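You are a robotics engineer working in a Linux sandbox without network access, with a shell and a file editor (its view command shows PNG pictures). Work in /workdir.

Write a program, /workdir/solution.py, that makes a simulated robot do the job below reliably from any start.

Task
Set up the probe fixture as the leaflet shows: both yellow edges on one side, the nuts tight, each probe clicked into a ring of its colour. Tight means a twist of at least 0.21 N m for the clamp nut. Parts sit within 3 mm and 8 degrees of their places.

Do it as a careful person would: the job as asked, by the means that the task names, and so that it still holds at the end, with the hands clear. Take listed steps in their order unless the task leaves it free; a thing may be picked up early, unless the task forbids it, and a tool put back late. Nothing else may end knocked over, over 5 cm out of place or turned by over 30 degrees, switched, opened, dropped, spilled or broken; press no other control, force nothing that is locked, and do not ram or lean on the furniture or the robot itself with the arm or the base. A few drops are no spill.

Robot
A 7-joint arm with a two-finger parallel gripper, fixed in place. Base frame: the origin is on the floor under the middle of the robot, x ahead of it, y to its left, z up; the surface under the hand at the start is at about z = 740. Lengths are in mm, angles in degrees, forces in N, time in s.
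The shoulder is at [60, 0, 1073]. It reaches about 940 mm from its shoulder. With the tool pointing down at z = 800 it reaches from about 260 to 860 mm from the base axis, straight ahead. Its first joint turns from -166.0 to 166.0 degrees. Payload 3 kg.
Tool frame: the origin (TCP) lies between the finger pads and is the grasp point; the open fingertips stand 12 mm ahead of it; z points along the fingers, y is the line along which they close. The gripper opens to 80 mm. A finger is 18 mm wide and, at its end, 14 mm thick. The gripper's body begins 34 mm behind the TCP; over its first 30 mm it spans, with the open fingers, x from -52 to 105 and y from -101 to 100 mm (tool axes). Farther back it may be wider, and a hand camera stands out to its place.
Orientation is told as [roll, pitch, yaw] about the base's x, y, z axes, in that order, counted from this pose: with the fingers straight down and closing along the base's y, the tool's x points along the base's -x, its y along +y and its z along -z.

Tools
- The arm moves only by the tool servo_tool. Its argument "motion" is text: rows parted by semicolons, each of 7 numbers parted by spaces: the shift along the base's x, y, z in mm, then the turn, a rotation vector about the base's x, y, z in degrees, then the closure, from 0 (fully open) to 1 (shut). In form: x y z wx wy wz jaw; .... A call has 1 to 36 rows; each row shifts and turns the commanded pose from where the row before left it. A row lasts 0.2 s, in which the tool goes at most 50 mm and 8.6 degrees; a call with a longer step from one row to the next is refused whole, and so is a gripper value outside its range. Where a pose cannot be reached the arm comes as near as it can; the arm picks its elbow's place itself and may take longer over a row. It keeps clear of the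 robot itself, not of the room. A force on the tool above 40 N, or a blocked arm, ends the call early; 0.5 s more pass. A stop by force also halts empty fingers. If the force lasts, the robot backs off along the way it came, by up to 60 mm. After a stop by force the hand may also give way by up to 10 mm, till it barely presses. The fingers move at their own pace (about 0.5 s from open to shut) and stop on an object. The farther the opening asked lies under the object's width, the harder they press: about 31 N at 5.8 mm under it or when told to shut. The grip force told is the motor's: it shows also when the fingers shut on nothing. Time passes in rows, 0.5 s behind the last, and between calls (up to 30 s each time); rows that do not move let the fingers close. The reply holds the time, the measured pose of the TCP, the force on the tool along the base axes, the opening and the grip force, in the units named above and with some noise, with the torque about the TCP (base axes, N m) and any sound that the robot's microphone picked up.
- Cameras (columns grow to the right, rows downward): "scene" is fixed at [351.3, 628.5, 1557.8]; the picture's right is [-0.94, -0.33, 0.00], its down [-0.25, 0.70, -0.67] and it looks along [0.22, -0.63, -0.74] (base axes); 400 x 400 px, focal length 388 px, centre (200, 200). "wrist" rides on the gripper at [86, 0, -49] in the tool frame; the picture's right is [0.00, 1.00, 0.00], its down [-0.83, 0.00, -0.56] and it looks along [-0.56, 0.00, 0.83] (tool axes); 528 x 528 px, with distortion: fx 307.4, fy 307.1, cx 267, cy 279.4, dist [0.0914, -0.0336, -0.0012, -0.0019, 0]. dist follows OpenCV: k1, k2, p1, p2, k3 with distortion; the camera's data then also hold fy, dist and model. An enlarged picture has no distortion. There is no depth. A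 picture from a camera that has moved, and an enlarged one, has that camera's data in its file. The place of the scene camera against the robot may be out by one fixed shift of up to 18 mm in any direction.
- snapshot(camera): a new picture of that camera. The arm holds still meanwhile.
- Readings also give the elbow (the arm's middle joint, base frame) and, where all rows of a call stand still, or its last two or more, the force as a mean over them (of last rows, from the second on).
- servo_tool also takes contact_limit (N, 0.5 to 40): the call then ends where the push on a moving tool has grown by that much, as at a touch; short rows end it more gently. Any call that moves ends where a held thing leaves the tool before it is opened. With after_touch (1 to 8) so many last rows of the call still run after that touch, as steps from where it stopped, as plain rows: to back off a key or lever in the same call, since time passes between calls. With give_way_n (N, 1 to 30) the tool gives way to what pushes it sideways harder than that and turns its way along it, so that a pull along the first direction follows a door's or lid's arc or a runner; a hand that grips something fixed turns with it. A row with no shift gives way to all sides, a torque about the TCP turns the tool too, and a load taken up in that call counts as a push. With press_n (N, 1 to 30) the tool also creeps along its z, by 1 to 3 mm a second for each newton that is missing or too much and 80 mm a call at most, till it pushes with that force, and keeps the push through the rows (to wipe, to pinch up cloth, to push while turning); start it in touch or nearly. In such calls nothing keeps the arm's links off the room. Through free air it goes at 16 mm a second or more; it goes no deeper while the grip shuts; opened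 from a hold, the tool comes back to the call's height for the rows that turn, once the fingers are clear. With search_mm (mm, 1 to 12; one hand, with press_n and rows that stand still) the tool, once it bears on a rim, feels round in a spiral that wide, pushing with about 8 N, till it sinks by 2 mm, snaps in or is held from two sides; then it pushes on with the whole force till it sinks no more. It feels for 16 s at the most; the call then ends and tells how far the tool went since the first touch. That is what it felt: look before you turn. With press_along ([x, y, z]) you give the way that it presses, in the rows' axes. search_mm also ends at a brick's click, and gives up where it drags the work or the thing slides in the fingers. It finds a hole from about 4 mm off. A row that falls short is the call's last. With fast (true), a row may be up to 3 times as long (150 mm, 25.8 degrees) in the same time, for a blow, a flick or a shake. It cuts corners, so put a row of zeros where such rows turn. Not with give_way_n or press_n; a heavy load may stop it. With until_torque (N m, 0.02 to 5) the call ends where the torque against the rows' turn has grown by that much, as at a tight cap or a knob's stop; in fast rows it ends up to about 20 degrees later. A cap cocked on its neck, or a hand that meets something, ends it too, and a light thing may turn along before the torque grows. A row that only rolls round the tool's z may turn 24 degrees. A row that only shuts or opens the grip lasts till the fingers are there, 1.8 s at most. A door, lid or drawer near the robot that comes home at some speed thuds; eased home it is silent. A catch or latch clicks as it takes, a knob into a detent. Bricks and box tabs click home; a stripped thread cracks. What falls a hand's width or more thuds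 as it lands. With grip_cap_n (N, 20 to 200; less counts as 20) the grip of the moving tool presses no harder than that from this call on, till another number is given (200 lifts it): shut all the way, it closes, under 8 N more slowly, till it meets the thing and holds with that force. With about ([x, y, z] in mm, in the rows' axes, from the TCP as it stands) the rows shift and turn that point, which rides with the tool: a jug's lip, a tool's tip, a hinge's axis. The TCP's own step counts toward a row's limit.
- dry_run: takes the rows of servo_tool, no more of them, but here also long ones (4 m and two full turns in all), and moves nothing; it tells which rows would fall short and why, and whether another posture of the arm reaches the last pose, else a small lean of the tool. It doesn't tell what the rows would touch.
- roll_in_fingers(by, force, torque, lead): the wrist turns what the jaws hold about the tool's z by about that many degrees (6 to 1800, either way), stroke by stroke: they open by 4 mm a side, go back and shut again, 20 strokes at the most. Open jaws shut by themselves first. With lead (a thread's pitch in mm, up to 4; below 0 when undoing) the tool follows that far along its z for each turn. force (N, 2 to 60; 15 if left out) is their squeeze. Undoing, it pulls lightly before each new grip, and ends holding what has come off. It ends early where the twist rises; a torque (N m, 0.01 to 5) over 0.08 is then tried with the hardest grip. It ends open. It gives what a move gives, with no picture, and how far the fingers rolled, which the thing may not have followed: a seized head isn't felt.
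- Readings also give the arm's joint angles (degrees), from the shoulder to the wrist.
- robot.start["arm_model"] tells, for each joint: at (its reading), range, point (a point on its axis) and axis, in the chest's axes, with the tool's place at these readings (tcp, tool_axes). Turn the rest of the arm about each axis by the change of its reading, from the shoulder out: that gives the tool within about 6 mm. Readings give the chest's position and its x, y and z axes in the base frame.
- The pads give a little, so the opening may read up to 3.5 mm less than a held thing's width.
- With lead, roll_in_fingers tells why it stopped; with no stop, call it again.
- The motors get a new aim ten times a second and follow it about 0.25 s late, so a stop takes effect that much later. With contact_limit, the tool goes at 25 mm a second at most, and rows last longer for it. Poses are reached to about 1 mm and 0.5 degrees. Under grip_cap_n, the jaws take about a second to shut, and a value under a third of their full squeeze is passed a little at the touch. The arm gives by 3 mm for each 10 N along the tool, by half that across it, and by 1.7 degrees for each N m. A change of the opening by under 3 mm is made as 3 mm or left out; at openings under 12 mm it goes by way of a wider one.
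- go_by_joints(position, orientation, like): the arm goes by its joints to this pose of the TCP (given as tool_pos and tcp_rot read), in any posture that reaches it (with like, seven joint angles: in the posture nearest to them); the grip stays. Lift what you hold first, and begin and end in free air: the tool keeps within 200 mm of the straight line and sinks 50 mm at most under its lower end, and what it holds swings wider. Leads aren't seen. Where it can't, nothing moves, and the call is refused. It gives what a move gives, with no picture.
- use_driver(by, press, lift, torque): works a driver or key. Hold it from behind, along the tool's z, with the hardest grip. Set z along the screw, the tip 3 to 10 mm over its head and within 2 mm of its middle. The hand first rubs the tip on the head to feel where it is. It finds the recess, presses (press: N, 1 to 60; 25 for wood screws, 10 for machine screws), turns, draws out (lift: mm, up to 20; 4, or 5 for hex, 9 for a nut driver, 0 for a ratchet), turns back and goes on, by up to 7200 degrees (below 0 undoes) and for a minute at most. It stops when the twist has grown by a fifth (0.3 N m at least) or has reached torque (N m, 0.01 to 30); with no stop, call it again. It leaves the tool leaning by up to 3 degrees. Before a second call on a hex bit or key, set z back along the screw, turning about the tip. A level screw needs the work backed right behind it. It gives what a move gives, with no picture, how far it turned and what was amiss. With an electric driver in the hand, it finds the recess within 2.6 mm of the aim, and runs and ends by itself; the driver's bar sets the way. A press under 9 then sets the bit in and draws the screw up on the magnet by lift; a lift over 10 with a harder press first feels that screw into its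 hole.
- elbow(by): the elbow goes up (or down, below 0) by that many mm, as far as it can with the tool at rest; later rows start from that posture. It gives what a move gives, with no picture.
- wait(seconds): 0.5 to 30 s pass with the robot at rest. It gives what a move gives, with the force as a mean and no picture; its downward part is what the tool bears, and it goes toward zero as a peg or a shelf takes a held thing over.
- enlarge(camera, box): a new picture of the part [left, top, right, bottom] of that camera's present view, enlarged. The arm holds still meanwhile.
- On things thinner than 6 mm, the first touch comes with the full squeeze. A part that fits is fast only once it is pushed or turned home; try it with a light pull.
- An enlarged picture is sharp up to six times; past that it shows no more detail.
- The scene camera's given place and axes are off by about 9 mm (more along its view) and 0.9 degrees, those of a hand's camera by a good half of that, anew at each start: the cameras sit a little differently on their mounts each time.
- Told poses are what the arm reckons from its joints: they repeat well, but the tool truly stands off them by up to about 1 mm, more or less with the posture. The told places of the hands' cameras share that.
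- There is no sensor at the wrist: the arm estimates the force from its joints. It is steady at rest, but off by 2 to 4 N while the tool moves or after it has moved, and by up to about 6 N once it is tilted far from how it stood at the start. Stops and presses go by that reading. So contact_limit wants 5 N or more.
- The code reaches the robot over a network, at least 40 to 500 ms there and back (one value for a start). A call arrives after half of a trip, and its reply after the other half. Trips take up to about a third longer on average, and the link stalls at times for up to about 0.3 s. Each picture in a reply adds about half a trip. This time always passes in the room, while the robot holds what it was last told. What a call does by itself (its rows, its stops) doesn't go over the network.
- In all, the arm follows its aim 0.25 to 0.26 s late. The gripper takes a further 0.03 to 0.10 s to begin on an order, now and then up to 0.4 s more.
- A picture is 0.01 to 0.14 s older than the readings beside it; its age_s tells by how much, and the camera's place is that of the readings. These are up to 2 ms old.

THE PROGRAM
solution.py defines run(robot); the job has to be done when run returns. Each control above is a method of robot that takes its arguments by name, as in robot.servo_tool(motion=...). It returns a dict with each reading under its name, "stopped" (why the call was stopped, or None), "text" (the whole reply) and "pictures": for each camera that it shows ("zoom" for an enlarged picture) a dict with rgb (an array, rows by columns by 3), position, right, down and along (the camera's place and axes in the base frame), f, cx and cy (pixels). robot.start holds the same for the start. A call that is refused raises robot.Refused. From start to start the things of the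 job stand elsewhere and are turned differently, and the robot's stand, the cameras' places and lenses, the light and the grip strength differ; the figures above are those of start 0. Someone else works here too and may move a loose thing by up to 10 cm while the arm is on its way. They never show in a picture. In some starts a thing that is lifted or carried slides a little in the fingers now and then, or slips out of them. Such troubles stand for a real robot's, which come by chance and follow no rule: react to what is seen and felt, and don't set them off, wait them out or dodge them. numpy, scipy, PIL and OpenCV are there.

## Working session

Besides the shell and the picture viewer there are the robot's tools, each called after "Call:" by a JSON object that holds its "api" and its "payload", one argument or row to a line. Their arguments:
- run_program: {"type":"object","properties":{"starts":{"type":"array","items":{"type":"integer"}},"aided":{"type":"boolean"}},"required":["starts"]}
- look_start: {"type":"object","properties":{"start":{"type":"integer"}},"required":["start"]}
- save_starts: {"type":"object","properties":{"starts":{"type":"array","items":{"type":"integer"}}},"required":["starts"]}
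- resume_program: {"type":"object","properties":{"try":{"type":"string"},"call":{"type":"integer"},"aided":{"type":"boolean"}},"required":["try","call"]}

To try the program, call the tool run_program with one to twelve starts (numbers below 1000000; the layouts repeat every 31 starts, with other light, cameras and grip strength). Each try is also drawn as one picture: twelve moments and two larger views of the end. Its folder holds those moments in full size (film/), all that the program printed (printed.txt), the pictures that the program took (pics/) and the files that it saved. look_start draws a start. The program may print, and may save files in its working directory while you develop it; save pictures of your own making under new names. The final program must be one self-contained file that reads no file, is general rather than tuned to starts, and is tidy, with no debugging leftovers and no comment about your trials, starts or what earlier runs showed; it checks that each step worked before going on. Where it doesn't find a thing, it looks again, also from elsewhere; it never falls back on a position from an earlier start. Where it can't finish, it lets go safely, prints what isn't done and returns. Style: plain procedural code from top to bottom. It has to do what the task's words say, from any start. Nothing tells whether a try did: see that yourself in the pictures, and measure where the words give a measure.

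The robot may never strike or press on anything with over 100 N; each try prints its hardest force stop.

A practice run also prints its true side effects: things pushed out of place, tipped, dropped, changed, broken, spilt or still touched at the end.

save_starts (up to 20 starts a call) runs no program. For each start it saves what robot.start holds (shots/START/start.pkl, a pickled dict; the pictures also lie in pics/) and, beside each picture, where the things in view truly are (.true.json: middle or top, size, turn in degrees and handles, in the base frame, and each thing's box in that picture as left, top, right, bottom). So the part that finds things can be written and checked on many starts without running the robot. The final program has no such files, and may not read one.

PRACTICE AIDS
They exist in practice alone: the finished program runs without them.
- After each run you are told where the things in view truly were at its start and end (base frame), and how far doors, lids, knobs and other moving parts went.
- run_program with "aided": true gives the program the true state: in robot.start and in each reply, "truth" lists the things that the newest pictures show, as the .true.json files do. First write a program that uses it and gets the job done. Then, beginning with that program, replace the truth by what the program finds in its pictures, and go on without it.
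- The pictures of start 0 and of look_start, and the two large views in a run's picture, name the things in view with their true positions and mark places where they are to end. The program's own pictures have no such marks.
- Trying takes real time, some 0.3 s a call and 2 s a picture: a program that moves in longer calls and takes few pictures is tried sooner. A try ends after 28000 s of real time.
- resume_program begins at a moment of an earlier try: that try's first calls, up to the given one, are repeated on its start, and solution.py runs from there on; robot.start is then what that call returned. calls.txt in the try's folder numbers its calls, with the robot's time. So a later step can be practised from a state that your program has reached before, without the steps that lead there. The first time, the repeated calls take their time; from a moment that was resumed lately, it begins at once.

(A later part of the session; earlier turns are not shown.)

Call:
{"api": "run_program", "payload": {
  "starts": [6,0,1,21],
  "aided": true
}}

```text
start 6: the program ran to its end; ended at 1813 s after 797 calls; force stops 0; side effects: none; picture: runs/023_start6/film.png
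truly, at the start (base frame, mm): nest jaw middle [568.0, 290.0, 758.0], turned -60.0 degrees; spacer tube middle [665.0, 320.0, 783.0], turned 90.0 degrees; nest jaw middle [511.0, 200.0, 756.0], turned 176.0 degrees; spacer tube middle [672.0, 234.0, 783.0], turned 126.0 degrees; master unit middle [670.0, 130.0, 777.0], turned -104.0 degrees; probe plate middle [755.0, 235.0, 765.0], turned -90.0 degrees; clamp nut middle [800.0, -243.0, 748.0], turned 92.0 degrees; clamp nut middle [689.0, -325.0, 756.0], turned 64.0 degrees; brown probe middle [565.0, -406.0, 754.0], turned 102.0 degrees; black probe middle [621.0, -316.0, 754.0], turned 17.0 degrees; grey probe middle [602.0, -425.0, 754.0], turned 127.0 degrees; brown probe middle [617.0, -353.0, 754.0], turned 119.0 degrees; black probe middle [695.0, -461.0, 754.0], turned 48.0 degrees; grey probe middle [676.0, -419.0, 754.0], turned 5.0 degrees; red probe middle [609.0, -475.0, 754.0], turned 55.0 degrees; blue probe middle [555.0, -477.0, 754.0], turned 78.0 degrees
truly, at the end (base frame, mm): nest jaw middle [619.0, -26.0, 764.0], turned 90.0 degrees; spacer tube middle [619.0, -160.0, 789.0], turned -37.0 degrees; nest jaw middle [619.0, -121.0, 764.0], turned -90.0 degrees; spacer tube middle [619.0, 13.0, 789.0], turned -159.0 degrees; master unit middle [619.0, -74.0, 783.0], turned -90.0 degrees; probe plate middle [620.0, -73.0, 829.0], turned -90.0 degrees; clamp nut middle [619.0, -159.0, 842.0], turned 165.0 degrees; clamp nut middle [619.0, 13.0, 842.0], turned 69.0 degrees; brown probe middle [602.0, -106.0, 837.0], turned -165.0 degrees; black probe middle [620.0, -40.0, 837.0], turned -166.0 degrees; grey probe middle [638.0, -106.0, 837.0], turned -31.0 degrees; brown probe middle [602.0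, -40.0, 837.0], turned -164.0 degrees; black probe middle [620.0, -106.0, 837.0], turned -165.0 degrees; grey probe middle [638.0, -40.0, 837.0], turned 2.0 degrees; red probe middle [606.0, -73.0, 837.0], turned 78.0 degrees; blue probe middle [634.0, -73.0, 837.0], turned -14.0 degrees

start 0: the program ran to its end; ended at 437 s after 138 calls; force stops 0; side effects: none; picture: runs/023_start0/film.png
truly, at the start (base frame, mm): nest jaw middle [602.0, 363.0, 758.0], turned -69.0 degrees; spacer tube middle [794.0, 156.0, 775.0], turned 150.0 degrees; nest jaw middle [476.0, 248.0, 750.0], turned 28.0 degrees; spacer tube middle [512.0, 393.0, 775.0], turned 112.0 degrees; master unit middle [631.0, 218.0, 777.0], turned 1.0 degrees; probe plate middle [767.0, 297.0, 765.0], turned -87.0 degrees; clamp nut middle [731.0, -201.0, 753.0], turned 25.0 degrees; clamp nut middle [671.0, -239.0, 756.0], turned 159.0 degrees; brown probe middle [598.0, -314.0, 754.0], turned -33.0 degrees; black probe middle [563.0, -189.0, 746.0], turned -43.0 degrees; grey probe middle [543.0, -389.0, 754.0], turned 94.0 degrees; brown probe middle [560.0, -355.0, 754.0], turned -14.0 degrees; black probe middle [783.0, -394.0, 754.0], turned 52.0 degrees; grey probe middle [606.0, -414.0, 754.0], turned -1.0 degrees; red probe middle [665.0, -317.0, 754.0], turned -43.0 degrees; blue probe middle [565.0, -290.0, 754.0], turned 84.0 degrees
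truly, at the end (base frame, mm): nest jaw middle [610.0, 285.0, 765.0], turned -129.0 degrees; spacer tube middle [794.0, 156.0, 775.0], turned 150.0 degrees; nest jaw middle [620.0, 23.0, 764.0], turned 90.0 degrees; spacer tube middle [512.0, 393.0, 775.0], turned 112.0 degrees; master unit middle [631.0, 218.0, 777.0], turned 1.0 degrees; probe plate middle [767.0, 297.0, 765.0], turned -87.0 degrees; nest kit board middle [672.0, 292.0, 752.0], turned -87.0 degrees; fixture base middle [620.0, -25.0, 794.0], turned -90.0 degrees
Not done: jaws, unit, tubes, plate, nuts, grey probe, black probe, brown probe, grey probe, black probe, brown probe, blue probe, red probe; the hand cannot get at the jaw.

start 1: the program ran to its end; ended at 1060 s after 484 calls; force stops 0; side effects: none; picture: runs/023_start1/film.png
truly, at the start (base frame, mm): nest jaw middle [607.0, 303.0, 758.0], turned 147.0 degrees; spacer tube middle [696.0, 345.0, 783.0], turned 2.0 degrees; nest jaw middle [510.0, 224.0, 756.0], turned -62.0 degrees; spacer tube middle [514.0, 411.0, 748.0], turned -127.0 degrees; master unit middle [618.0, 102.0, 775.0], turned -94.0 degrees; probe plate middle [755.0, 235.0, 765.0], turned -90.0 degrees; clamp nut middle [793.0, -403.0, 756.0], turned 146.0 degrees; clamp nut middle [736.0, -295.0, 756.0], turned -11.0 degrees; brown probe middle [541.0, -411.0, 754.0], turned 77.0 degrees; black probe middle [606.0, -331.0, 754.0], turned -65.0 degrees; grey probe middle [643.0, -433.0, 754.0], turned 62.0 degrees; brown probe middle [598.0, -434.0, 754.0], turned -4.0 degrees; black probe middle [769.0, -482.0, 754.0], turned 57.0 degrees; grey probe middle [545.0, -338.0, 754.0], turned 12.0 degrees; red probe middle [576.0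, -337.0, 754.0], turned -159.0 degrees; blue probe middle [661.0, -487.0, 754.0], turned -55.0 degrees
truly, at the end (base frame, mm): nest jaw middle [604.0, -131.0, 764.0], turned -95.0 degrees; spacer tube middle [600.0, -170.0, 789.0], turned 136.0 degrees; nest jaw middle [612.0, -36.0, 764.0], turned 85.0 degrees; master unit middle [608.0, -83.0, 783.0], turned -95.0 degrees; probe plate middle [608.0, -84.0, 829.0], turned -95.0 degrees; clamp nut middle [615.0, 2.0, 842.0], turned -36.0 degrees; clamp nut middle [601.0, -170.0, 842.0], turned -114.0 degrees; brown probe middle [541.0, -411.0, 754.0], turned 77.0 degrees; black probe middle [606.0, -331.0, 754.0], turned -65.0 degrees; grey probe middle [643.0, -433.0, 754.0], turned 62.0 degrees; brown probe middle [598.0, -434.0, 754.0], turned -4.0 degrees; black probe middle [769.0, -482.0, 754.0], turned 57.0 degrees; grey probe middle [545.0, -338.0, 754.0], turned 12.0 degrees; red probe middle [576.0, -337.0, 754.0], turned -159.0 degrees; blue probe middle [661.0, -487.0, 754.0], turned -55.0 degrees; fixture base middle [608.0, -84.0, 794.0], turned -95.0 degrees
Not done: nuts, grey probe, black probe, brown probe, grey probe, black probe, brown probe, blue probe, red probe; the fingers did not keep the nut.

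start 21: the program ran to its end; ended at 1486 s after 530 calls; force stops 1, the hardest at 40 N; side effects: none; picture: runs/023_start21/film.png
truly, at the start (base frame, mm): nest jaw middle [496.0, 482.0, 754.0], turned -131.0 degrees; spacer tube middle [843.0, 322.0, 748.0], turned -83.0 degrees; nest jaw middle [511.0, 356.0, 757.0], turned -53.0 degrees; spacer tube middle [697.0, 437.0, 783.0], turned -64.0 degrees; master unit middle [637.0, 291.0, 777.0], turned -58.0 degrees; probe plate middle [755.0, 385.0, 765.0], turned -90.0 degrees; clamp nut middle [758.0, -222.0, 756.0], turned 1.0 degrees; clamp nut middle [745.0, -366.0, 751.0], turned 173.0 degrees; brown probe middle [675.0, -210.0, 754.0], turned 88.0 degrees; black probe middle [532.0, -67.0, 746.0], turned -93.0 degrees; grey probe middle [611.0, -235.0, 754.0], turned 4.0 degrees; brown probe middle [559.0, -328.0, 754.0], turned 70.0 degrees; black probe middle [719.0, -146.0, 754.0], turned -8.0 degrees; grey probe middle [630.0, -347.0, 754.0], turned -67.0 degrees; red probe middle [609.0, -270.0, 754.0], turned 138.0 degrees; blue probe middle [637.0, -290.0, 754.0], turned 55.0 degrees
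truly, at the end (base frame, mm): nest jaw middle [619.0, 28.0, 764.0], turned -90.0 degrees; nest jaw middle [619.0, 123.0, 764.0], turned 90.0 degrees; spacer tube middle [619.0, 161.0, 789.0], turned 173.0 degrees; master unit middle [619.0, 75.0, 783.0], turned -90.0 degrees; probe plate middle [619.0, 76.0, 829.0], turned -91.0 degrees; clamp nut middle [619.0, 162.0, 842.0], turned 14.0 degrees; clamp nut middle [618.0, -10.0, 842.0], turned -46.0 degrees; brown probe middle [677.0, -210.0, 754.0], turned 88.0 degrees; black probe middle [619.0, 109.0, 837.0], turned -117.0 degrees; grey probe middle [637.0, 109.0, 837.0], turned 10.0 degrees; brown probe middle [561.0, -329.0, 754.0], turned 70.0 degrees; black probe middle [721.0, -146.0, 754.0], turned -8.0 degrees; grey probe middle [632.0, -347.0, 754.0], turned -67.0 degrees; red probe middle [610.0, -270.0, 754.0], turned 138.0 degrees; blue probe middle [639.0, -290.0, 754.0], turned 55.0 degrees; probe kit board middle [662.0, -235.0, 754.0], turned -90.0 degrees
Not done: brown probe, grey probe, black probe, brown probe, blue probe, red probe; the hand cannot get at the probe.
```

View /workdir/runs/023_start6/film.png

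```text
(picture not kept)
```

```bash
cd /workdir; grep -v "servo_tool\|settle" runs/023_start6/log.txt | cut -c1-230 | awk '/TROUBLE|done|confirmed|pick |roll|joints|dry/'
```

```text
[36] == done bearings
[42] pick jaw cost 2.24 w 73.6 spare 3.8 hand [-374.2  -56.4   25.7] z[ 0.22  0.13 -0.97] yaw29.6 ->  [-37.7   0.   32.1] z[-0.26 -0.   -0.97] yaw180.0
[45]  fit pick jaw 0.94 d [-0.27  0.15 -0.  ] w [-0. -0. -0.]
[61]  confirmed jaw [-54.5   0.   14. ] z[0. 0. 1.] yaw0.0 cpu 35 real 141 t 113.4
[61] == done jaw
[67] pick jaw cost 1.23 w 73.6 spare 3.7 hand [-276.1 -114.9   22.5] z[-0.    0.02 -1.  ] yaw-94.4 ->  [50.3  0.  32. ] z[ 0.38 -0.   -0.92] yaw0.0
[70]  fit pick jaw 0.89 d [-0.94 -0.03 -0.15] w [ 0.  -0.1  0.2]
[88]  confirmed jaw [54.5  0.  14. ] z[0. 0. 1.] yaw180.0 cpu 37 real 193 t 166.3
[88] == done jaw
[94] pick unit cost 1.74 w 55.5 spare 9 hand [-205.9   50.1   56.4] z[ 0.13 -0.03 -0.99] yaw-14.2 ->  [-0.4  0.  62.2] z[ 0.13 -0.   -0.99] yaw0.0
[97]  fit pick unit 0.94 d [-0.13 -0.15 -0.11] w [0.1 0.  0.1]
[112]  confirmed unit [ 0.  0. 14.] z[0. 0. 1.] yaw0.0 cpu 39 real 217 t 198.6
[112] == done unit
[118] pick tube cost 1.22 w 18 spare 9 hand [-309.6   52.    74.8] z[ 0. -0. -1.] yaw-30.1 ->  [-86.    0.   81.2] z[ 0.  0. -1.] yaw44.9
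[121]  fit pick tube 1.0 d [-0.18 -0.06  0.02] w [-0.  0. -0.]
[136]  confirmed tube [-86.   0.  14.] z[0. 0. 1.] yaw-135.1 cpu 41 real 251 t 235.6
[136] == done tube
[142] pick tube cost 1.23 w 18 spare 9 hand [-395.5   45.    75.1] z[-0. -0. -1.] yaw-15.1 ->  [86.   0.  81.2] z[ 0.  0. -1.] yaw-150.1
[145]  fit pick tube 0.99 d [-0.41 -0.09 -0.  ] w [ 0. -0. -0.]
[165]  confirmed tube [86.  0. 14.] z[0. 0. 1.] yaw29.9 cpu 44 real 287 t 277.3
[165] == done tube
[171] pick plate cost 0.32 w 56 spare 9 hand [-310.6  135.3   30.7] z[-0.    0.01 -1.  ] yaw-0.0 ->  [-0.   0.  94.2] z[ 0.  0. -1.] yaw-0.0
[174]  fit pick plate 0.99 d [-0.72 -0.77 -0.03] w [-0.1  0.   0. ]
[194]  confirmed plate [ 0.  0. 84.] z[0. 0. 1.] yaw0.0 cpu 45 real 316 t 312.3
[194] == done plate
[200] pick nut cost 0.62 w 28 spare 9 hand [250.1  67.8  24.9] z[-0.    0.01 -1.  ] yaw14.9 ->  [-86.    0.  111.2] z[ 0. -0. -1.] yaw44.9
[203]  fit pick nut 0.97 d [-0.24 -0.01  0.05] w [0. 0. 0.]
[216]    roll_in_fingers {'by': 900, 'force': 15, 'torque': 0.35, 'lead': 1.25} z 856.0 F [0.5, -0.8, 0.2] w 42.5 mean force: [0.52, -0.91, 0.16] | fingers rolled: 900.0 | strokes: 6
[218]    roll_in_fingers {'by': 900, 'force': 15, 'torque': 0.35, 'lead': 1.25} z 851.8 F [-0.4, -1.1, 0.5] w 39.8 mean force: [-0.37, -1.03, 0.51] | fingers rolled: 900.0 | strokes: 7
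[220]    roll_in_fingers {'by': 900, 'force': 15, 'torque': 0.35, 'lead': 1.25} z 851.8 F [0.6, 0.3, -0.2] w 40.1 mean force: [0.57, 0.26, -0.21] | fingers rolled: 900.0 | strokes: 7
[222]    roll_in_fingers {'by': 900, 'force': 15, 'torque': 0.35, 'lead': 1.25} z 852.6 F [-1.1, -1.1, 0.3] w 40.5 mean force: [-1.14, -1.23, 0.36] | fingers rolled: 453.0 | strokes: 7 | stopped: the twist at the wrist rose to the
[228]  confirmed nut [-86.   0.  94.] z[0. 0. 1.] yaw134.9 cpu 46 real 512 t 580.6
[228] == done nut
[234] pick nut cost 2.52 w 28 spare 1.0 hand [168.8 179.6  21. ] z[ 0.  0. -1.] yaw-105.1 ->  [ 86.    0.  114.6] z[ 0.  0. -1.] yaw-15.1
[237]  fit pick nut 0.92 d [-0.48 -0.11 -0.01] w [ 0.  0. -0.]
[251]    roll_in_fingers {'by': 900, 'force': 15, 'torque': 0.35, 'lead': 1.25} z 857.7 F [-0.9, -1.2, 0.8] w 39.4 mean force: [-0.9, -1.29, 0.8] | fingers rolled: 900.0 | strokes: 6
[253]    roll_in_fingers {'by': 900, 'force': 15, 'torque': 0.35, 'lead': 1.25} z 853.9 F [-0.4, 0.4, -0.1] w 40.5 mean force: [-0.39, 0.38, -0.1] | fingers rolled: 900.0 | strokes: 6
[255]    roll_in_fingers {'by': 900, 'force': 15, 'torque': 0.35, 'lead': 1.25} z 853.4 F [0.2, -1.3, 0.6] w 40.5 mean force: [0.22, -1.31, 0.61] | fingers rolled: 376.0 | strokes: 4 | stopped: the twist at the wrist rose to the t
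[261]  confirmed nut [86.  0. 94.] z[0. 0. 1.] yaw-0.1 cpu 48 real 670 t 767.6
[261] == done nut
[267] pick probe cost 4.53 w 12 spare 4.0 hand [320.3  52.9  22.9] z[ 0.25  0.02 -0.97] yaw5.0 ->  [  55.5 -144.    14.5] z[-0.22  0.13 -0.97] yaw149.9
[270]  fit pick probe 0.94 d [-0.2   0.1   0.01] w [ 0.   0.  -0.1]
[289] pick probe cost 3.14 w 12 spare 9 hand [  47.2 -138.6   15.8] z[-0.61  0.36 -0.7 ] yaw149.9 ->  [-30.4  27.7 113.3] z[-0.18 -0.68 -0.71] yaw74.9
[292]  fit pick probe 0.87 d [-0.54 -0.22  0.01] w [-0.   0.   0.1]
[315]  confirmed probe [-33.  18.  75.] z[0. 0. 1.] yaw-105.1 cpu 65 real 746 t 862.2
[315] == done grey
[321] pick probe cost 8.58 w 4 spare 1.8 hand [222.5  -5.4  23. ] z[ 0.25  0.08 -0.96] yaw17.0 ->  [  13.2 -135.    15.4] z[ 0.26 -0.   -0.97] yaw-0.1
[324]  fit pick probe 0.95 d [-0.31  0.09  0.01] w [ 0.   0.  -0.3]
[340] pick probe cost 4.37 w 12 spare 9 hand [  52.8 -134.4   15.9] z[-0.7  -0.01 -0.71] yaw-179.0 ->  [-28.3  -8.2 116.3] z[-0.35  0.61 -0.71] yaw-60.1
[343]  fit pick probe 0.93 d [-0.33 -0.11 -0.01] w [-0.  -0.   0.1]
[363]  confirmed probe [-33.   0.  75.] z[0. 0. 1.] yaw119.9 cpu 86 real 817 t 950.8
[363] == done black
[369] pick probe cost 5.3 w 12 spare 4.5 hand [279.7  -5.4  22. ] z[-0.06  0.11 -0.99] yaw118.5 ->  [  35.8 -127.7   13.5] z[ 0.07 -0.11 -0.99] yaw-60.1
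[372]  fit pick probe 0.97 d [ 0.27  0.58 -0.05] w [ 0.  -0.1  0.2]
[388] pick probe cost 3.87 w 12 spare 9 hand [  47.  -144.7   15.9] z[-0.35  0.6  -0.71] yaw120.2 ->  [-28.1 -26.6 116.4] z[-0.35  0.61 -0.71] yaw-60.1
[391]  fit pick probe 0.93 d [-0.95  0.25 -0.01] w [ 0.  -0.  -0.1]
[412]  confirmed probe [-33. -18.  75.] z[0. 0. 1.] yaw119.9 cpu 105 real 886 t 1035.5
[412] == done brown
[418] pick probe cost 6.15 w 4 spare 6.0 hand [341.1  -6.8  22.1] z[-0.08  0.1  -0.99] yaw-53.0 ->  [  29.2 -116.3   14.6] z[-0.07  0.11 -0.99] yaw-60.1
[421]  fit pick probe 0.98 d [-0.11  0.43  0.04] w [ 0. -0. -0.]
[438] pick probe cost 3.43 w 12 spare 9 hand [  45.  -142.4   15.9] z[-0.35  0.61 -0.71] yaw119.6 ->  [ 40.2  25.1 113.3] z[-0.5  -0.5  -0.71] yaw44.9
[441]  fit pick probe 0.91 d [-0.48  0.27  0.01] w [-0.   0.   0.2]
[472]  confirmed probe [33. 18. 75.] z[0. 0. 1.] yaw-0.1 cpu 127 real 974 t 1141.9
[472] == done grey
[478] pick probe cost 4.26 w 12 spare 9 hand [392.7  81.3  22.1] z[ 0.09  0.1  -0.99] yaw47.4 ->  [  41.3 -137.3   14.2] z[ 0.07 -0.11 -0.99] yaw-60.1
[481]  fit pick probe 0.96 d [-0.09 -0.24  0.  ] w [0.  0.  0.1]
[497] pick probe cost 3.59 w 12 spare 9 hand [  45.2 -141.7   15.9] z[-0.35  0.61 -0.71] yaw119.8 ->  [ 38.   -8.7 113.4] z[-0.35  0.61 -0.71] yaw-60.1
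[500]  fit pick probe 0.9 d [-0.8   0.21 -0.  ] w [ 0.  -0.  -0.1]
[519]  confirmed probe [33.  0. 75.] z[0. 0. 1.] yaw119.9 cpu 147 real 1055 t 1227.2
[519] == done black
[525] pick probe cost 5.77 w 12 spare 4.3 hand [332.7 -61.4  21. ] z[ 0. -0. -1.] yaw101.5 ->  [  34.  -124.6   13.2] z[-0. -0. -1.] yaw-60.1
[528]  fit pick probe 0.98 d [-0.43  0.32 -0.02] w [ 0.  -0.   0.2]
[544]    joints [-16.401297851953817, 5, 0, 115, 0, 60, 49.0] [-20.3, -9.6, 3.8, 134.4, 0.7, 55.1, 58.3] None
[546] pick probe cost 3.67 w 12 spare 9 hand [  44.1 -142.1   15.9] z[-0.35  0.61 -0.71] yaw119.5 ->  [ 37.8 -26.3 113.3] z[-0.35  0.61 -0.71] yaw-60.1
[549]  fit pick probe 0.92 d [-0.28  0.11 -0.02] w [ 0. -0. -0.]
[571]  confirmed probe [ 33. -18.  75.] z[0. 0. 1.] yaw119.9 cpu 165 real 1132 t 1316.9
[571] == done brown
[577] pick probe cost 4.46 w 12 spare 5.5 hand [402.1 -62.   23. ] z[-0.06 -0.26 -0.96] yaw-102.7 ->  [  38.1 -133.9   15.3] z[-0.22  0.13 -0.97] yaw149.9
[580]  fit pick probe 0.93 d [-1.03  0.36 -0.  ] w [-0.  -0.  -0.2]
[597] pick probe cost 3.52 w 12 spare 9 hand [  48.4 -139.    15.8] z[-0.62  0.36 -0.7 ] yaw150.0 ->  [  0.   24.1 113.2] z[-0.   -0.71 -0.71] yaw89.9
[600]  fit pick probe 0.91 d [-0.55 -0.26 -0.01] w [-0.   0.  -0.2]
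[628]  confirmed probe [ 0. 14. 75.] z[0. 0. 1.] yaw-0.1 cpu 183 real 1215 t 1424.3
[628] == done blue
[634] TROUBLE in fetch the hand cannot get at the probe hand [413.8 -16.  183.3] z[-0.1   0.09 -0.99] yaw138.8 [-7.8, 57.3, -55.6, 75.3, 54.6, 74.5, 63.7]
[640] pick probe cost 5.27 w 12 spare 3.1 hand [405.5  -4.   22. ] z[-0.07 -0.1  -0.99] yaw-125.3 ->  [  43.  -136.7   13.6] z[-0.11  0.07 -0.99] yaw149.9
[643]  fit pick probe 0.96 d [-0.43 -0.06 -0.  ] w [0.  0.  0.1]
[660]    joints [-12.557895578544846, 5, 0, 115, 0, 60, -62.0] [-11.0, -9.6, -1.6, 134.5, -0.1, 55.0, -57.3] None
[662] pick probe cost 4.27 w 12 spare 9 hand [  53.7 -142.3   15.9] z[-0.61  0.35 -0.71] yaw150.1 ->  [  0.   -4.  123.3] z[-0.   -0.71 -0.71] yaw89.9
[665]  fit pick probe 0.94 d [-0.53 -0.38 -0.01] w [-0.   0.  -0.2]
[693] TROUBLE in confirm the probe does not sit in its place hand [ -2.2 -27.3 237.2] z[ 0.02  0.14 -0.99] yaw-98.2 [-1.2, 2.2, -6.5, 133.2, -0.1, 36.7, 0.7]
[729] pick probe cost 5.05 w 12 spare 9 hand [  77.7 -159.1   13. ] z[-0. -0. -1.] yaw-96.8 ->  [  41.5 -137.6   12.9] z[-0. -0. -1.] yaw-60.1
[732]  fit pick probe 0.96 d [-0.43  0.28 -0.02] w [ 0.   0.  -0.1]
[748] pick probe cost 4.62 w 12 spare 9 hand [  46.8 -148.4   15.9] z[-0.35  0.61 -0.71] yaw120.1 ->  [  0.   -4.9 123.3] z[-0.   -0.71 -0.71] yaw89.9
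[751]  fit pick probe 0.94 d [-0.36 -0.35 -0.02] w [-0.  0.  0.]
[779] TROUBLE in confirm the probe does not sit in its place hand [ -2.5 -26.4 237.8] z[ 0.01  0.14 -0.99] yaw-98.0 [10.9, 2.5, -18.6, 132.9, 1.5, 36.9, -0.8]
[796]  confirmed probe [  0. -14.  75.] z[0. 0. 1.] yaw-0.1 cpu 302 real 1575 t 1812.1
[796] == done red
```

```bash
cd /workdir && awk -F'[][]' '$2>=660' runs/023_start6/log.txt | cut -c1-250 | head -90
```

```text
[660]    joints [-12.557895578544846, 5, 0, 115, 0, 60, -62.0] [-11.0, -9.6, -1.6, 134.5, -0.1, 55.0, -57.3] None
[662] examine probe red True 0.81 [  15.3 -120.2    5.8] z[ 0.87 -0.5   0.  ] yaw-119.2
[662] pick probe cost 4.27 w 12 spare 9 hand [  53.7 -142.3   15.9] z[-0.61  0.35 -0.71] yaw150.1 ->  [  0.   -4.  123.3] z[-0.   -0.71 -0.71] yaw89.9
[665]  fit pick probe 0.94 d [-0.53 -0.38 -0.01] w [-0.   0.  -0.2]
[667]  settle [-0.08 -0.26  0.03] [0.43 0.04 0.09]
[668]    servo_tool {'contact_limit': 8} z 756.4 F [-1.6, -1.1, 1.3] w 24.8 
[670]  picked w 10.5 F [-0.1, -2.9, -0.7] 25.9
[674]  fit measure_grip probe 0.74 d [-0.97 -0.01  0.73] w [ 0.  -2.1 -0. ]
[674]  guide plate [ 0.32  0.41 -0.12] 0.76
[678]  settle [-0.22  0.13  0.26] [ 0.27 -0.25  0.02]
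[679]    servo_tool {'contact_limit': 8} z 878.2 F [0.2, -0.9, 2.2] w 10.5 stopped in row 6: the force on the tool changed by as much as was asked; the commanded pose now lies on the row's line, as far along as the tool got
[680]    servo_tool {'press_n': 8, 'search_mm': 3, 'press_along': [0, 0, -1]} z 875.0 F [0.8, 2.3, 10.7] w 10.5 mean force: [-0.05, -1.1, 10.13] | the tool went since the first touch: [-0.8, -1.7, -3.3]
[681]    servo_tool {'press_n': 8, 'search_mm': 3, 'press_along': [0, 0, -1]} z 870.6 F [-0.8, -1.1, 12.1] w 10.5 mean force: [-0.29, 0.03, 10.16] | the tool went since the first touch: [-1.4, -0.7, -4.4]
[681]  inserted, left 0.59
[682]    servo_tool {'contact_limit': 12} z 868.6 F [-0.7, -2.4, 21.9] w 10.5 
[683]    servo_tool {} z 868.5 F [0.3, 0.1, 3.3] w 18.7 mean force: [0.05, 0.09, 3.41] | heard: thud
[687]  settle [-0.13  0.03 -0.34] [-0.37 -0.12  0.04]
[688]    servo_tool {'contact_limit': 8} z 884.9 F [0.4, -0.6, 2.5] w 0.0 
[689]    servo_tool {'contact_limit': 24.0} z 864.2 F [0.1, -0.7, 2.2] w 0.0 
[693]  fit confirm plate 0.89 d [-0.83  1.53 -0.06] w [ 0.  0. -0.]
[693]  fit confirm probe 0.08 d [ 0.01 -0.03  0.88] w [ 0.1  0.1 -0. ]
[693] TROUBLE in confirm the probe does not sit in its place hand [ -2.2 -27.3 237.2] z[ 0.02  0.14 -0.99] yaw-98.2 [-1.2, 2.2, -6.5, 133.2, -0.1, 36.7, 0.7]
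[699] examine probe red False 2.0 [ -0.  -14.   75.9] z[0. 0. 1.] yaw-0.1
[702] survey [  0. -14.   0.] 160 probe 
[705] survey [315.  40.   0.] 160 probe 
[708] survey [ 0.  0. 94.] 130 probe 
[711] survey [315.  40.   0.] 225 probe 
[714] survey [200. 170.   0.] 225 probe 
[717] survey [ 430. -140.    0.] 225 probe 
[720] survey [480. 190.   0.] 225 probe 
[723] survey [ 120. -130.    0.] 225 probe red:65 tube:63
[729] examine probe red True 0.82 [  81.5 -127.3    5.9] z[-0.12 -0.99  0.  ] yaw170.6
[729] pick probe cost 5.05 w 12 spare 9 hand [  77.7 -159.1   13. ] z[-0. -0. -1.] yaw-96.8 ->  [  41.5 -137.6   12.9] z[-0. -0. -1.] yaw-60.1
[732]  fit pick probe 0.96 d [-0.43  0.28 -0.02] w [ 0.   0.  -0.1]
[733]  settle [ 0.22 -0.1  -0.14] [-0.1  -0.07  0.05]
[734]    servo_tool {'contact_limit': 8} z 753.1 F [0.4, -1.4, 2.1] w 24.1 
[736]  picked w 10.9 F [1.0, 0.3, -0.5] 26.4
[739]  fit measure_grip probe 0.97 d [ 0.09 -0.03 -0.13] w [ 0.  -0.3 -0. ]
[740]    servo_tool {'contact_limit': 8} z 753.8 F [-1.3, -0.8, 2.1] w 10.9 
[748] examine probe red True 0.84 [  24.6 -110.1    6.5] z[ 0.5  -0.86  0.01] yaw-153.1
[748] pick probe cost 4.62 w 12 spare 9 hand [  46.8 -148.4   15.9] z[-0.35  0.61 -0.71] yaw120.1 ->  [  0.   -4.9 123.3] z[-0.   -0.71 -0.71] yaw89.9
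[751]  fit pick probe 0.94 d [-0.36 -0.35 -0.02] w [-0.  0.  0.]
[754]  settle [-0.05 -0.14  0.44] [0.34 0.   0.21]
[755]    servo_tool {'contact_limit': 8} z 756.0 F [2.0, 0.0, 1.0] w 24.8 
[757]  picked w 10.5 F [0.5, -0.4, -0.5] 26.3
[761]  fit measure_grip probe 0.75 d [-1.47 -0.    1.09] w [ 0. -2. -0.]
[761]  guide plate [ 0.28  0.45 -0.09] 0.7
[763]  settle [ 0.09 -0.34  0.29] [ 0.06 -0.15 -0.03]
[764]    servo_tool {'contact_limit': 8} z 878.2 F [-0.2, 1.0, 4.7] w 10.5 stopped in row 7: the force on the tool changed by as much as was asked; the commanded pose now lies on the row's line, as far along as the tool got
[765]    servo_tool {'press_n': 8, 'search_mm': 3, 'press_along': [0, 0, -1]} z 862.2 F [0.4, 0.0, 3.8] w 10.9 mean force: [0.22, -0.23, 9.38] | the tool went since the first touch: [-0.6, 2.3, -16.0] | stopped in row 2: it sank and bears again, or i
[765]  inserted, left -8.38
[766]    servo_tool {'contact_limit': 12} z 864.1 F [-0.7, 1.6, 2.1] w 10.9 
[773]  settle [ 0.35 -0.09 -0.35] [-0.35  0.09  0.09]
[774]    servo_tool {'contact_limit': 8} z 880.6 F [-0.3, -0.5, 0.7] w 0.0 
[775]    servo_tool {'contact_limit': 24.0} z 878.7 F [0.7, -1.6, 1.8] w 0.0 stopped in row 8: the force on the tool changed by as much as was asked; the commanded pose now lies on the row's line, as far along as the tool got
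[779]  fit confirm plate 0.92 d [-0.59  1.51 -0.01] w [ 0.  0. -0.]
[779]  fit confirm probe 0.63 d [0.19 0.02 3.07] w [-0.2 -1.4 -0. ]
[779] TROUBLE in confirm the probe does not sit in its place hand [ -2.5 -26.4 237.8] z[ 0.01  0.14 -0.99] yaw-98.0 [10.9, 2.5, -18.6, 132.9, 1.5, 36.9, -0.8]
[785] examine probe red True 0.78 [ -1.6 -14.3  81.4] z[ 0. -0.  1.] yaw-0.1
[790]  settle [ 0.42 -0.4  -0.49] [ 0.1  -0.04  0.08]
[791]    servo_tool {'contact_limit': 8} z 882.7 F [-1.2, 0.0, 2.8] w 0.0 
[792]    servo_tool {'contact_limit': 24.0} z 872.1 F [-3.0, -0.2, 19.5] w 0.0 heard: snap
[796]  fit confirm plate 0.92 d [-0.78  1.49 -0.04] w [ 0.  0. -0.]
[796]  fit confirm probe 0.93 d [0.03 0.1  0.13] w [-0.2 -0.4 -0. ]
[796]  confirmed probe [  0. -14.  75.] z[0. 0. 1.] yaw-0.1 cpu 302 real 1575 t 1812.1
[796] == done red
[797] END
```

```bash
cd /workdir && awk -F'[][]' '$2>=30' runs/023_start0/log.txt | grep -v "settle" | cut -c1-220 | head -90
```

```text
[30] survey [ 430. -140.    0.] nut:77 grey:75 brown:72 brown:69 black:68 grey:68 black:68 nut:50 jaw:88 jaw:81 tube:94 tube:85 plate:67 blue:74 unit:70 red:58
[33] survey [-430. -140.    0.] nut:77 grey:75 brown:72 brown:69 black:68 grey:68 black:68 nut:50 jaw:88 jaw:81 tube:94 tube:85 plate:67 blue:74 unit:70 red:58 tube:74
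[36] survey [-0. 90.  0.] nut:77 grey:75 brown:72 brown:69 black:68 grey:68 black:68 jaw:88 jaw:81 tube:94 tube:85 plate:67 blue:74 unit:70 red:58 tube:74 tube:65 nut:50
[36] == done bearings
[42] examine jaw None True 0.87 [-381.   -14.2    8.4] z[ 0. -0.  1.] yaw-159.1
[42] pick jaw cost 1.97 w 73.6 spare 7.3 hand [-384.6  -15.6   26.5] z[ 0.24  0.09 -0.97] yaw20.8 ->  [-50.7   0.   32.1] z[-0.26 -0.   -0.97] yaw-180.0
[45]  fit pick jaw 0.94 d [-0.19  0.11 -0.12] w [ 0.  0. -0.]
[49]    servo_tool {'contact_limit': 8} z 765.7 F [0.3, -0.7, 3.9] w 80.0 
[51]  picked w 73.8 F [1.4, -0.2, 0.5] 31.3
[53]    servo_tool {} z 899.4 F [0.9, 0.3, 0.2] w 0.0 heard: thud | stopped in row 12: the held thing left the tool; the commanded pose is now the measured one
[53] TROUBLE in travel the arm did not get to its pose hand [-299.6  -11.7  160. ] z[ 0.12  0.07 -0.99] yaw-30.5 [14.2, 24.2, 14.7, 113.3, -20.1, 44.2, -17.8]
[58] survey [-300.  -10.    0.] 160 jaw nut:77 grey:75 brown:72 brown:69 black:68 grey:68 black:68 jaw:81 tube:94 tube:85 plate:67 blue:74 unit:70 red:58 tube:74 tube:65 nut:50 jaw:79
[64] examine jaw None True 0.76 [-319.4   -6.3   18.3] z[ 0.96 -0.28 -0.01] yaw-34.4
[70] examine jaw None True 0.73 [-300.4  -11.6   17.4] z[-0.96  0.28  0.01] yaw-25.9
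[70] TROUBLE in fetch the hand cannot get at the jaw hand [-326.1   -9.   230.9] z[-0.07 -0.   -1.  ] yaw-3.0 [7.2, 20.1, 22.4, 109.3, -5.0, 50.3, -55.9]
[76] examine jaw None True 0.83 [-276.9 -137.3   -0.3] z[ 0.01 -0.01  1.  ] yaw-62.4
[76] pick jaw cost 2.0 w 73.6 spare 9 hand [-271.8 -147.    17.7] z[-0.12  0.24 -0.96] yaw117.7 ->  [-43.7   0.   32.1] z[-0.26 -0.   -0.97] yaw-180.0
[79]  fit pick jaw 0.78 d [-0.52  0.09  0.01] w [-0.   0.   0.2]
[81]    servo_tool {'contact_limit': 8} z 758.1 F [0.1, -0.7, 3.4] w 79.6 
[83]  picked w 73.7 F [-0.3, 0.0, -0.7] 30.8
[87]  fit measure_grip jaw 0.36 d [ 0.71 -0.01  1.87] w [0.1 2.3 0. ]
[87]  fit measure_grip jaw 0.8 d [ 0.2  -0.06  3.  ] w [ 0.1 -3.3  0. ]
[87]  guide base [-0.25  0.4   0.05] 0.81
[89]    servo_tool {'contact_limit': 8} z 780.4 F [-0.8, 0.6, 1.7] w 73.6 
[90]    servo_tool {'contact_limit': 8} z 774.6 F [-1.2, 1.5, 6.3] w 73.6 
[90]  inserted, left -0.07
[95]  fit confirm base 0.86 d [-0.09 -0.08  0.06] w [0. 0. 0.]
[95]  fit confirm jaw 0.82 d [ 0.36  0.35 -0.39] w [ 0.6 -0.2  0.3]
[95]  confirmed jaw [-54.5  -0.   14. ] z[0. 0. 1.] yaw-0.0 cpu 69 real 226 t 201.6
[95] == done jaw
[101] examine jaw None True 0.72 [-300.5  -11.8   17.8] z[-0.96  0.28  0.01] yaw-28.4
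[101] TROUBLE in fetch the hand cannot get at the jaw hand [-326.6   -8.2  231.1] z[-0.07  0.   -1.  ] yaw-2.7 [-11.6, 25.0, 43.3, 108.8, -17.3, 51.7, -48.4]
[107] examine jaw None True 0.77 [-300.4  -11.9   18.2] z[-0.96  0.28  0.01] yaw-32.6
[107] TROUBLE in fetch the hand cannot get at the jaw hand [-303.9   -6.   213.3] z[-0.12 -0.06 -0.99] yaw-152.4 [4.1, 21.2, 22.6, 110.4, -0.4, 49.9, 87.9]
[113] examine jaw None True 0.67 [-300.3  -11.7   18.8] z[-0.96  0.28  0.01] yaw28.5
[113] TROUBLE in fetch the hand cannot get at the jaw hand [-327.5   -8.2  230.3] z[-0.07  0.01 -1.  ] yaw-3.0 [-11.8, 25.1, 43.7, 109.0, -17.9, 51.4, -47.5]
[119] examine jaw None True 0.67 [-319.4   -6.2   18.7] z[ 0.96 -0.28 -0.01] yaw-34.2
[119] TROUBLE in fetch the hand cannot get at the jaw hand [-301.     4.4  233.4] z[ 0.04  0.06 -1.  ] yaw-122.7 [7.2, 19.8, 21.3, 109.1, -13.4, 51.1, 68.0]
[125] examine jaw None True 0.71 [-300.4  -11.7   18.5] z[-0.96  0.28  0.01] yaw-68.4
[125] TROUBLE in fetch the hand cannot get at the jaw hand [-327.2   -8.8  232.5] z[-0.07 -0.   -1.  ] yaw-2.9 [-12.6, 25.3, 44.6, 108.6, -17.8, 52.3, -47.7]
[131] examine jaw None True 0.72 [-300.4  -11.6   17.9] z[-0.96  0.28  0.01] yaw-49.2
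[131] TROUBLE in fetch the hand cannot get at the jaw hand [-310.9  -25.6  231.9] z[-0.   -0.08 -1.  ] yaw87.3 [-24.5, 31.1, 58.8, 108.1, -27.4, 61.5, -131.8]
[137] examine jaw None True 0.7 [-300.4  -11.8   17.8] z[-0.96  0.28  0.01] yaw13.8
[137] TROUBLE in fetch the hand cannot get at the jaw hand [-325.4   -0.9  231.6] z[-0.06  0.04 -1.  ] yaw-33.0 [-4.8, 22.9, 35.6, 108.9, -14.8, 49.5, -19.7]
[138] END
```

```bash
cd /workdir && awk -F'[][]' '$2>=200' runs/023_start1/log.txt | grep -v "settle" | cut -c1-330 | awk '/nut/||/roll/||/TROUBLE/||/servo/' | head -70
```

```text
[207]    servo_tool {'contact_limit': 8} z 767.7 F [0.1, 0.7, 2.1] w 67.9 
[217]    servo_tool {'contact_limit': 8} z 851.3 F [0.7, 2.4, 1.3] w 56.2 
[218]    servo_tool {'contact_limit': 8} z 842.0 F [-0.4, 1.8, 1.0] w 56.0 stopped in row 5: the force on the tool changed by as much as was asked; the commanded pose now lies on the row's line, as far along as the tool got
[219]    servo_tool {'press_n': 8, 'search_mm': 3, 'press_along': [0, 0, -1]} z 831.6 F [-1.2, 0.2, 1.2] w 56.0 mean force: [-1.65, 0.98, 7.14] | the tool went since the first touch: [0.7, 0.8, -10.1] | stopped in row 2: it sank and bears again, or is held from two sides; the commanded pose is now the measured one
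[230] examine nut None True 0.82 [325.6 176.8   7.1] z[0.01 0.   1.  ] yaw92.9
[230] pick nut cost 2.08 w 28 spare 3.5 hand [324.9 176.   24.1] z[ 0.26  0.27 -0.93] yaw45.5 ->  [  80.  -133.8   17. ] z[ 0.   -0.38 -0.92] yaw-89.4
[233]  fit pick nut 0.94 d [-0.52  1.08  0.07] w [ 0.   0.  -0.1]
[237]    servo_tool {'contact_limit': 8} z 762.7 F [0.8, 0.9, 2.3] w 34.1 
[242]  fit measure_grip nut 0.98 d [ 1.2   0.05 -1.27] w [0.  0.4 0. ]
[243]    servo_tool {'contact_limit': 8} z 754.7 F [-1.9, 1.7, 4.2] w 26.8 
[251] examine nut None True 0.84 [  79.9 -135.7    0.2] z[0.   0.01 1.  ] yaw96.9
[251] pick nut cost 0.59 w 28 spare 9 hand [  80.  -135.4   17.5] z[-0.   -0.01 -1.  ] yaw60.6 ->  [-86.    0.  111.2] z[ 0.  0. -1.] yaw45.6
[255]  fit pick nut 0.94 d [-0.58  0.52  0.07] w [ 0. -0. -0.]
[259]    servo_tool {'contact_limit': 8} z 756.0 F [0.1, 0.6, 1.3] w 40.8 
[264]  fit measure_grip nut 0.95 d [ 0.54  0.04 -0.88] w [-0.  1. -0.]
[267]    servo_tool {'contact_limit': 8} z 856.8 F [-1.3, 0.5, 2.0] w 27.3 stopped in row 7: the force on the tool changed by as much as was asked; the commanded pose now lies on the row's line, as far along as the tool got
[268]    servo_tool {'contact_limit': 8} z 856.8 F [-1.5, 0.7, 2.0] w 27.3 stopped in row 1: the force on the tool changed by as much as was asked; the commanded pose now lies on the row's line, as far along as the tool got
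[269]    roll_in_fingers {'by': 900, 'force': 15, 'torque': 0.35, 'lead': 1.25} z 855.6 F [-0.9, 1.0, 1.3] w 43.3 mean force: [-0.74, 1.11, 1.36] | fingers rolled: 900.0 | strokes: 6
[271]    roll_in_fingers {'by': 900, 'force': 15, 'torque': 0.35, 'lead': 1.25} z 852.0 F [0.3, 0.7, 0.5] w 42.1 mean force: [0.35, 0.63, 0.49] | fingers rolled: 900.0 | strokes: 7
[273]    roll_in_fingers {'by': 900, 'force': 15, 'torque': 0.35, 'lead': 1.25} z 851.7 F [-0.3, 0.7, 0.7] w 42.5 mean force: [-0.32, 0.81, 0.63] | fingers rolled: 693.0 | strokes: 8 | stopped: the twist at the wrist rose to the torque asked for
[279]  fit confirm nut 0.79 d [-1.25  1.8  -3.48] w [-0.6 -1.1  0.1]
[279]  confirmed nut [-86.   0.  94.] z[0. 0. 1.] yaw120.6 cpu 56 real 525 t 602.1
[279] == done nut
[285] examine nut None True 0.89 [218.6 118.7   8.4] z[-0.01 -0.01  1.  ] yaw86.6
[285] pick nut cost 0.61 w 28 spare 5.3 hand [218.4 118.6  25.6] z[ 0.01  0.01 -1.  ] yaw-74.4 ->  [ 86.    0.  111.2] z[ 0.  0. -1.] yaw-149.4
[288]  fit pick nut 0.97 d [-0.52  0.5   0.04] w [ 0.  0. -0.]
[291]    servo_tool {'contact_limit': 8} z 764.4 F [-0.2, 0.7, 0.5] w 36.5 
[296]  fit measure_grip nut 0.95 d [0.13 0.01 0.04] w [-0.2  0.3  0. ]
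[299]    servo_tool {'contact_limit': 8} z 864.4 F [-1.1, 0.9, 2.8] w 25.6 stopped in row 6: the force on the tool changed by as much as was asked; the commanded pose now lies on the row's line, as far along as the tool got
[300]    servo_tool {'press_n': 8, 'search_mm': 3, 'press_along': [0, 0, -1]} z 858.3 F [-0.6, 0.5, 3.1] w 25.5 mean force: [-1.54, -0.06, 8.79] | the tool went since the first touch: [0.1, 2.5, -6.4] | stopped in row 2: it sank and bears again, or is held from two sides; the commanded pose is now the measured one
[301]    servo_tool {'press_n': 8, 'search_mm': 3, 'press_along': [0, 0, -1]} z 858.3 F [-1.6, 0.8, 2.8] w 25.5 mean force: [-1.39, 0.67, 9.88] | the tool went since the first touch: [-0.3, -0.1, 0.0] | stopped in row 2: it sank and bears again, or is held from two sides; the commanded pose is now the measured one
[305]  fit measure_grip nut 0.95 d [0.04 0.04 0.34] w [ 0.1  0.4 -0. ]
[308]    servo_tool {'contact_limit': 8} z 865.1 F [-1.0, 0.5, 2.1] w 25.5 stopped in row 6: the force on the tool changed by as much as was asked; the commanded pose now lies on the row's line, as far along as the tool got
[309]    servo_tool {'press_n': 8, 'search_mm': 3, 'press_along': [0, 0, -1]} z 858.3 F [0.6, 1.2, 2.0] w 25.5 mean force: [-1.15, 0.71, 7.64] | the tool went since the first touch: [-1.7, 2.1, -6.7] | stopped in row 2: it sank and bears again, or is held from two sides; the commanded pose is now the measured one
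[310]    roll_in_fingers {'by': 900, 'force': 15, 'torque': 0.35, 'lead': 1.25} z 855.4 F [-0.6, -0.8, 0.9] w 40.6 mean force: [-0.66, -0.76, 0.94] | fingers rolled: 900.0 | strokes: 7
[312]    roll_in_fingers {'by': 900, 'force': 15, 'torque': 0.35, 'lead': 1.25} z 852.3 F [1.1, 0.0, 0.4] w 40.6 mean force: [1.18, 0.03, 0.33] | fingers rolled: 900.0 | strokes: 7
[314]    roll_in_fingers {'by': 900, 'force': 15, 'torque': 0.35, 'lead': 1.25} z 853.2 F [0.1, 1.1, 1.3] w 40.6 mean force: [-0.08, 1.23, 1.41] | fingers rolled: 655.0 | strokes: 7 | stopped: the twist at the wrist rose to the torque asked for
[320]  fit confirm nut 0.27 d [-0.15  0.06 -4.04] w [-0.7 -0.  -0. ]
[320] TROUBLE in confirm the nut does not sit in its place hand [ 87.9  -5.4 229.7] z[-0.04  0.14 -0.99] yaw-75.8 [-16.5, 9.2, -0.6, 125.1, 6.8, 39.0, -35.8]
[326] examine nut None True 0.7 [84.7 -3.2 94. ] z[-0.01 -0.01  1.  ] yaw-140.3
[326] pick nut cost 0.62 w 28 spare 5.1 hand [ 84.6  -3.3 111.3] z[ 0.01  0.01 -1.  ] yaw-149.4 ->  [ 86.    0.  111.2] z[-0. -0. -1.] yaw30.6
[329]  fit pick nut 0.92 d [ 0.81 -0.53  0.11] w [-0. -0. -0.]
[331]    servo_tool {'contact_limit': 8} z 848.5 F [0.1, -0.1, 2.1] w 36.5 
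[333]    servo_tool {} z 879.6 F [0.8, 0.5, 0.1] w 0.0 stopped in row 3: the held thing left the tool; the commanded pose is now the measured one
[333] TROUBLE in pick the fingers did not keep the nut hand [ 85.3  -2.1 141.8] z[ 0.01  0.01 -1.  ] yaw-149.4 [-1.7, 21.4, -14.4, 121.6, 7.9, 37.3, 38.5]
[338] survey [85. -2.  0.] 160 nut blue:75 brown:73 grey:69 grey:65 black:47 red:74 black:65 brown:67 grey:62 black:44
[341] survey [ 0.  0. 94.] 130 nut blue:75 brown:73 grey:69 grey:65 black:47 red:74 black:65 brown:67 nut:72
[347] examine nut None True 0.77 [86.6 -7.7 93.7] z[-0.  0.  1.] yaw91.8
[353] examine nut None True 0.76 [86.2 -7.4 92.9] z[-0.   -0.01  1.  ] yaw93.9
[353] pick nut cost 0.61 w 28 spare 4.0 hand [ 86.1  -7.5 110.2] z[ 0.    0.01 -1.  ] yaw60.6 ->  [ 86.   -0.  111.2] z[-0. -0. -1.] yaw30.6
[356]  fit pick nut 0.89 d [-1.41  0.86  0.11] w [0.1 0.  0.1]
[360]    servo_tool {'contact_limit': 8} z 848.2 F [-0.9, -0.1, 2.4] w 35.0 
[362]    servo_tool {} z 878.1 F [0.6, 1.2, 1.5] w 0.0 stopped in row 3: the held thing left the tool; the commanded pose is now the measured one
[362] TROUBLE in pick the fingers did not keep the nut hand [ 85.9  -9.8 139.9] z[ 0.    0.01 -1.  ] yaw60.7 [-23.3, 20.1, 6.9, 123.3, -3.8, 36.0, -164.1]
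[367] survey [86. -9.  0.] 160 nut blue:75 brown:73 grey:69 grey:65 black:47 red:74 black:65 brown:67
[370] survey [ 0.  0. 94.] 130 nut blue:75 brown:73 grey:69 grey:65 black:47 red:74 black:65 brown:67 nut:65
[376] examine nut None True 0.75 [87.7 -9.4 93. ] z[-0.   -0.01  1.  ] yaw-116.1
[382] examine nut None True 0.67 [88.1 -9.2 93.6] z[-0.01  0.01  1.  ] yaw-119.5
[382] pick nut cost 0.62 w 28 spare 4.7 hand [ 88.   -9.  110.8] z[ 0.01 -0.01 -1.  ] yaw-65.8 ->  [ 86.    0.  111.2] z[ 0.  0. -1.] yaw-149.4
[385]  fit pick nut 0.94 d [0.41 1.01 0.09] w [ 0.  -0.1 -0. ]
[387]    servo_tool {'contact_limit': 8} z 849.0 F [-0.7, 0.6, 3.3] w 35.0 
[389]    servo_tool {} z 879.5 F [0.2, -0.2, 0.0] w 0.0 stopped in row 3: the held thing left the tool; the commanded pose is now the measured one
[389] TROUBLE in pick the fingers did not keep the nut hand [ 86.9  -8.  141.1] z[ 0.01 -0.01 -1.  ] yaw-65.6 [-13.5, 20.3, -2.8, 122.0, 0.9, 38.0, -40.8]
[394] survey [87. -8.  0.] 160 nut blue:75 brown:73 grey:69 grey:65 black:47 red:74 black:65 brown:67
[397] survey [ 0.  0. 94.] 130 nut blue:75 brown:73 grey:69 grey:65 black:47 red:74 black:65 brown:67 nut:70
[403] examine nut None True 0.72 [ 89.6 -10.7  94.2] z[-0.   -0.01  1.  ] yaw118.1
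[409] examine nut None True 0.77 [ 90.2 -11.4  93.9] z[-0.01  0.    1.  ] yaw119.8
[409] pick nut cost 1.0 w 28 spare 2.3 hand [ 90.  -11.4 111.1] z[ 0.01 -0.   -1.  ] yaw-29.4 ->  [ 86.    0.  111.2] z[-0.  0. -1.] yaw-149.4
[412]  fit pick nut 0.83 d [1.95 1.98 0.12] w [ 0.1 -0.   0.1]
[416]    servo_tool {'contact_limit': 8} z 849.5 F [0.2, 0.4, 2.0] w 33.0 
```

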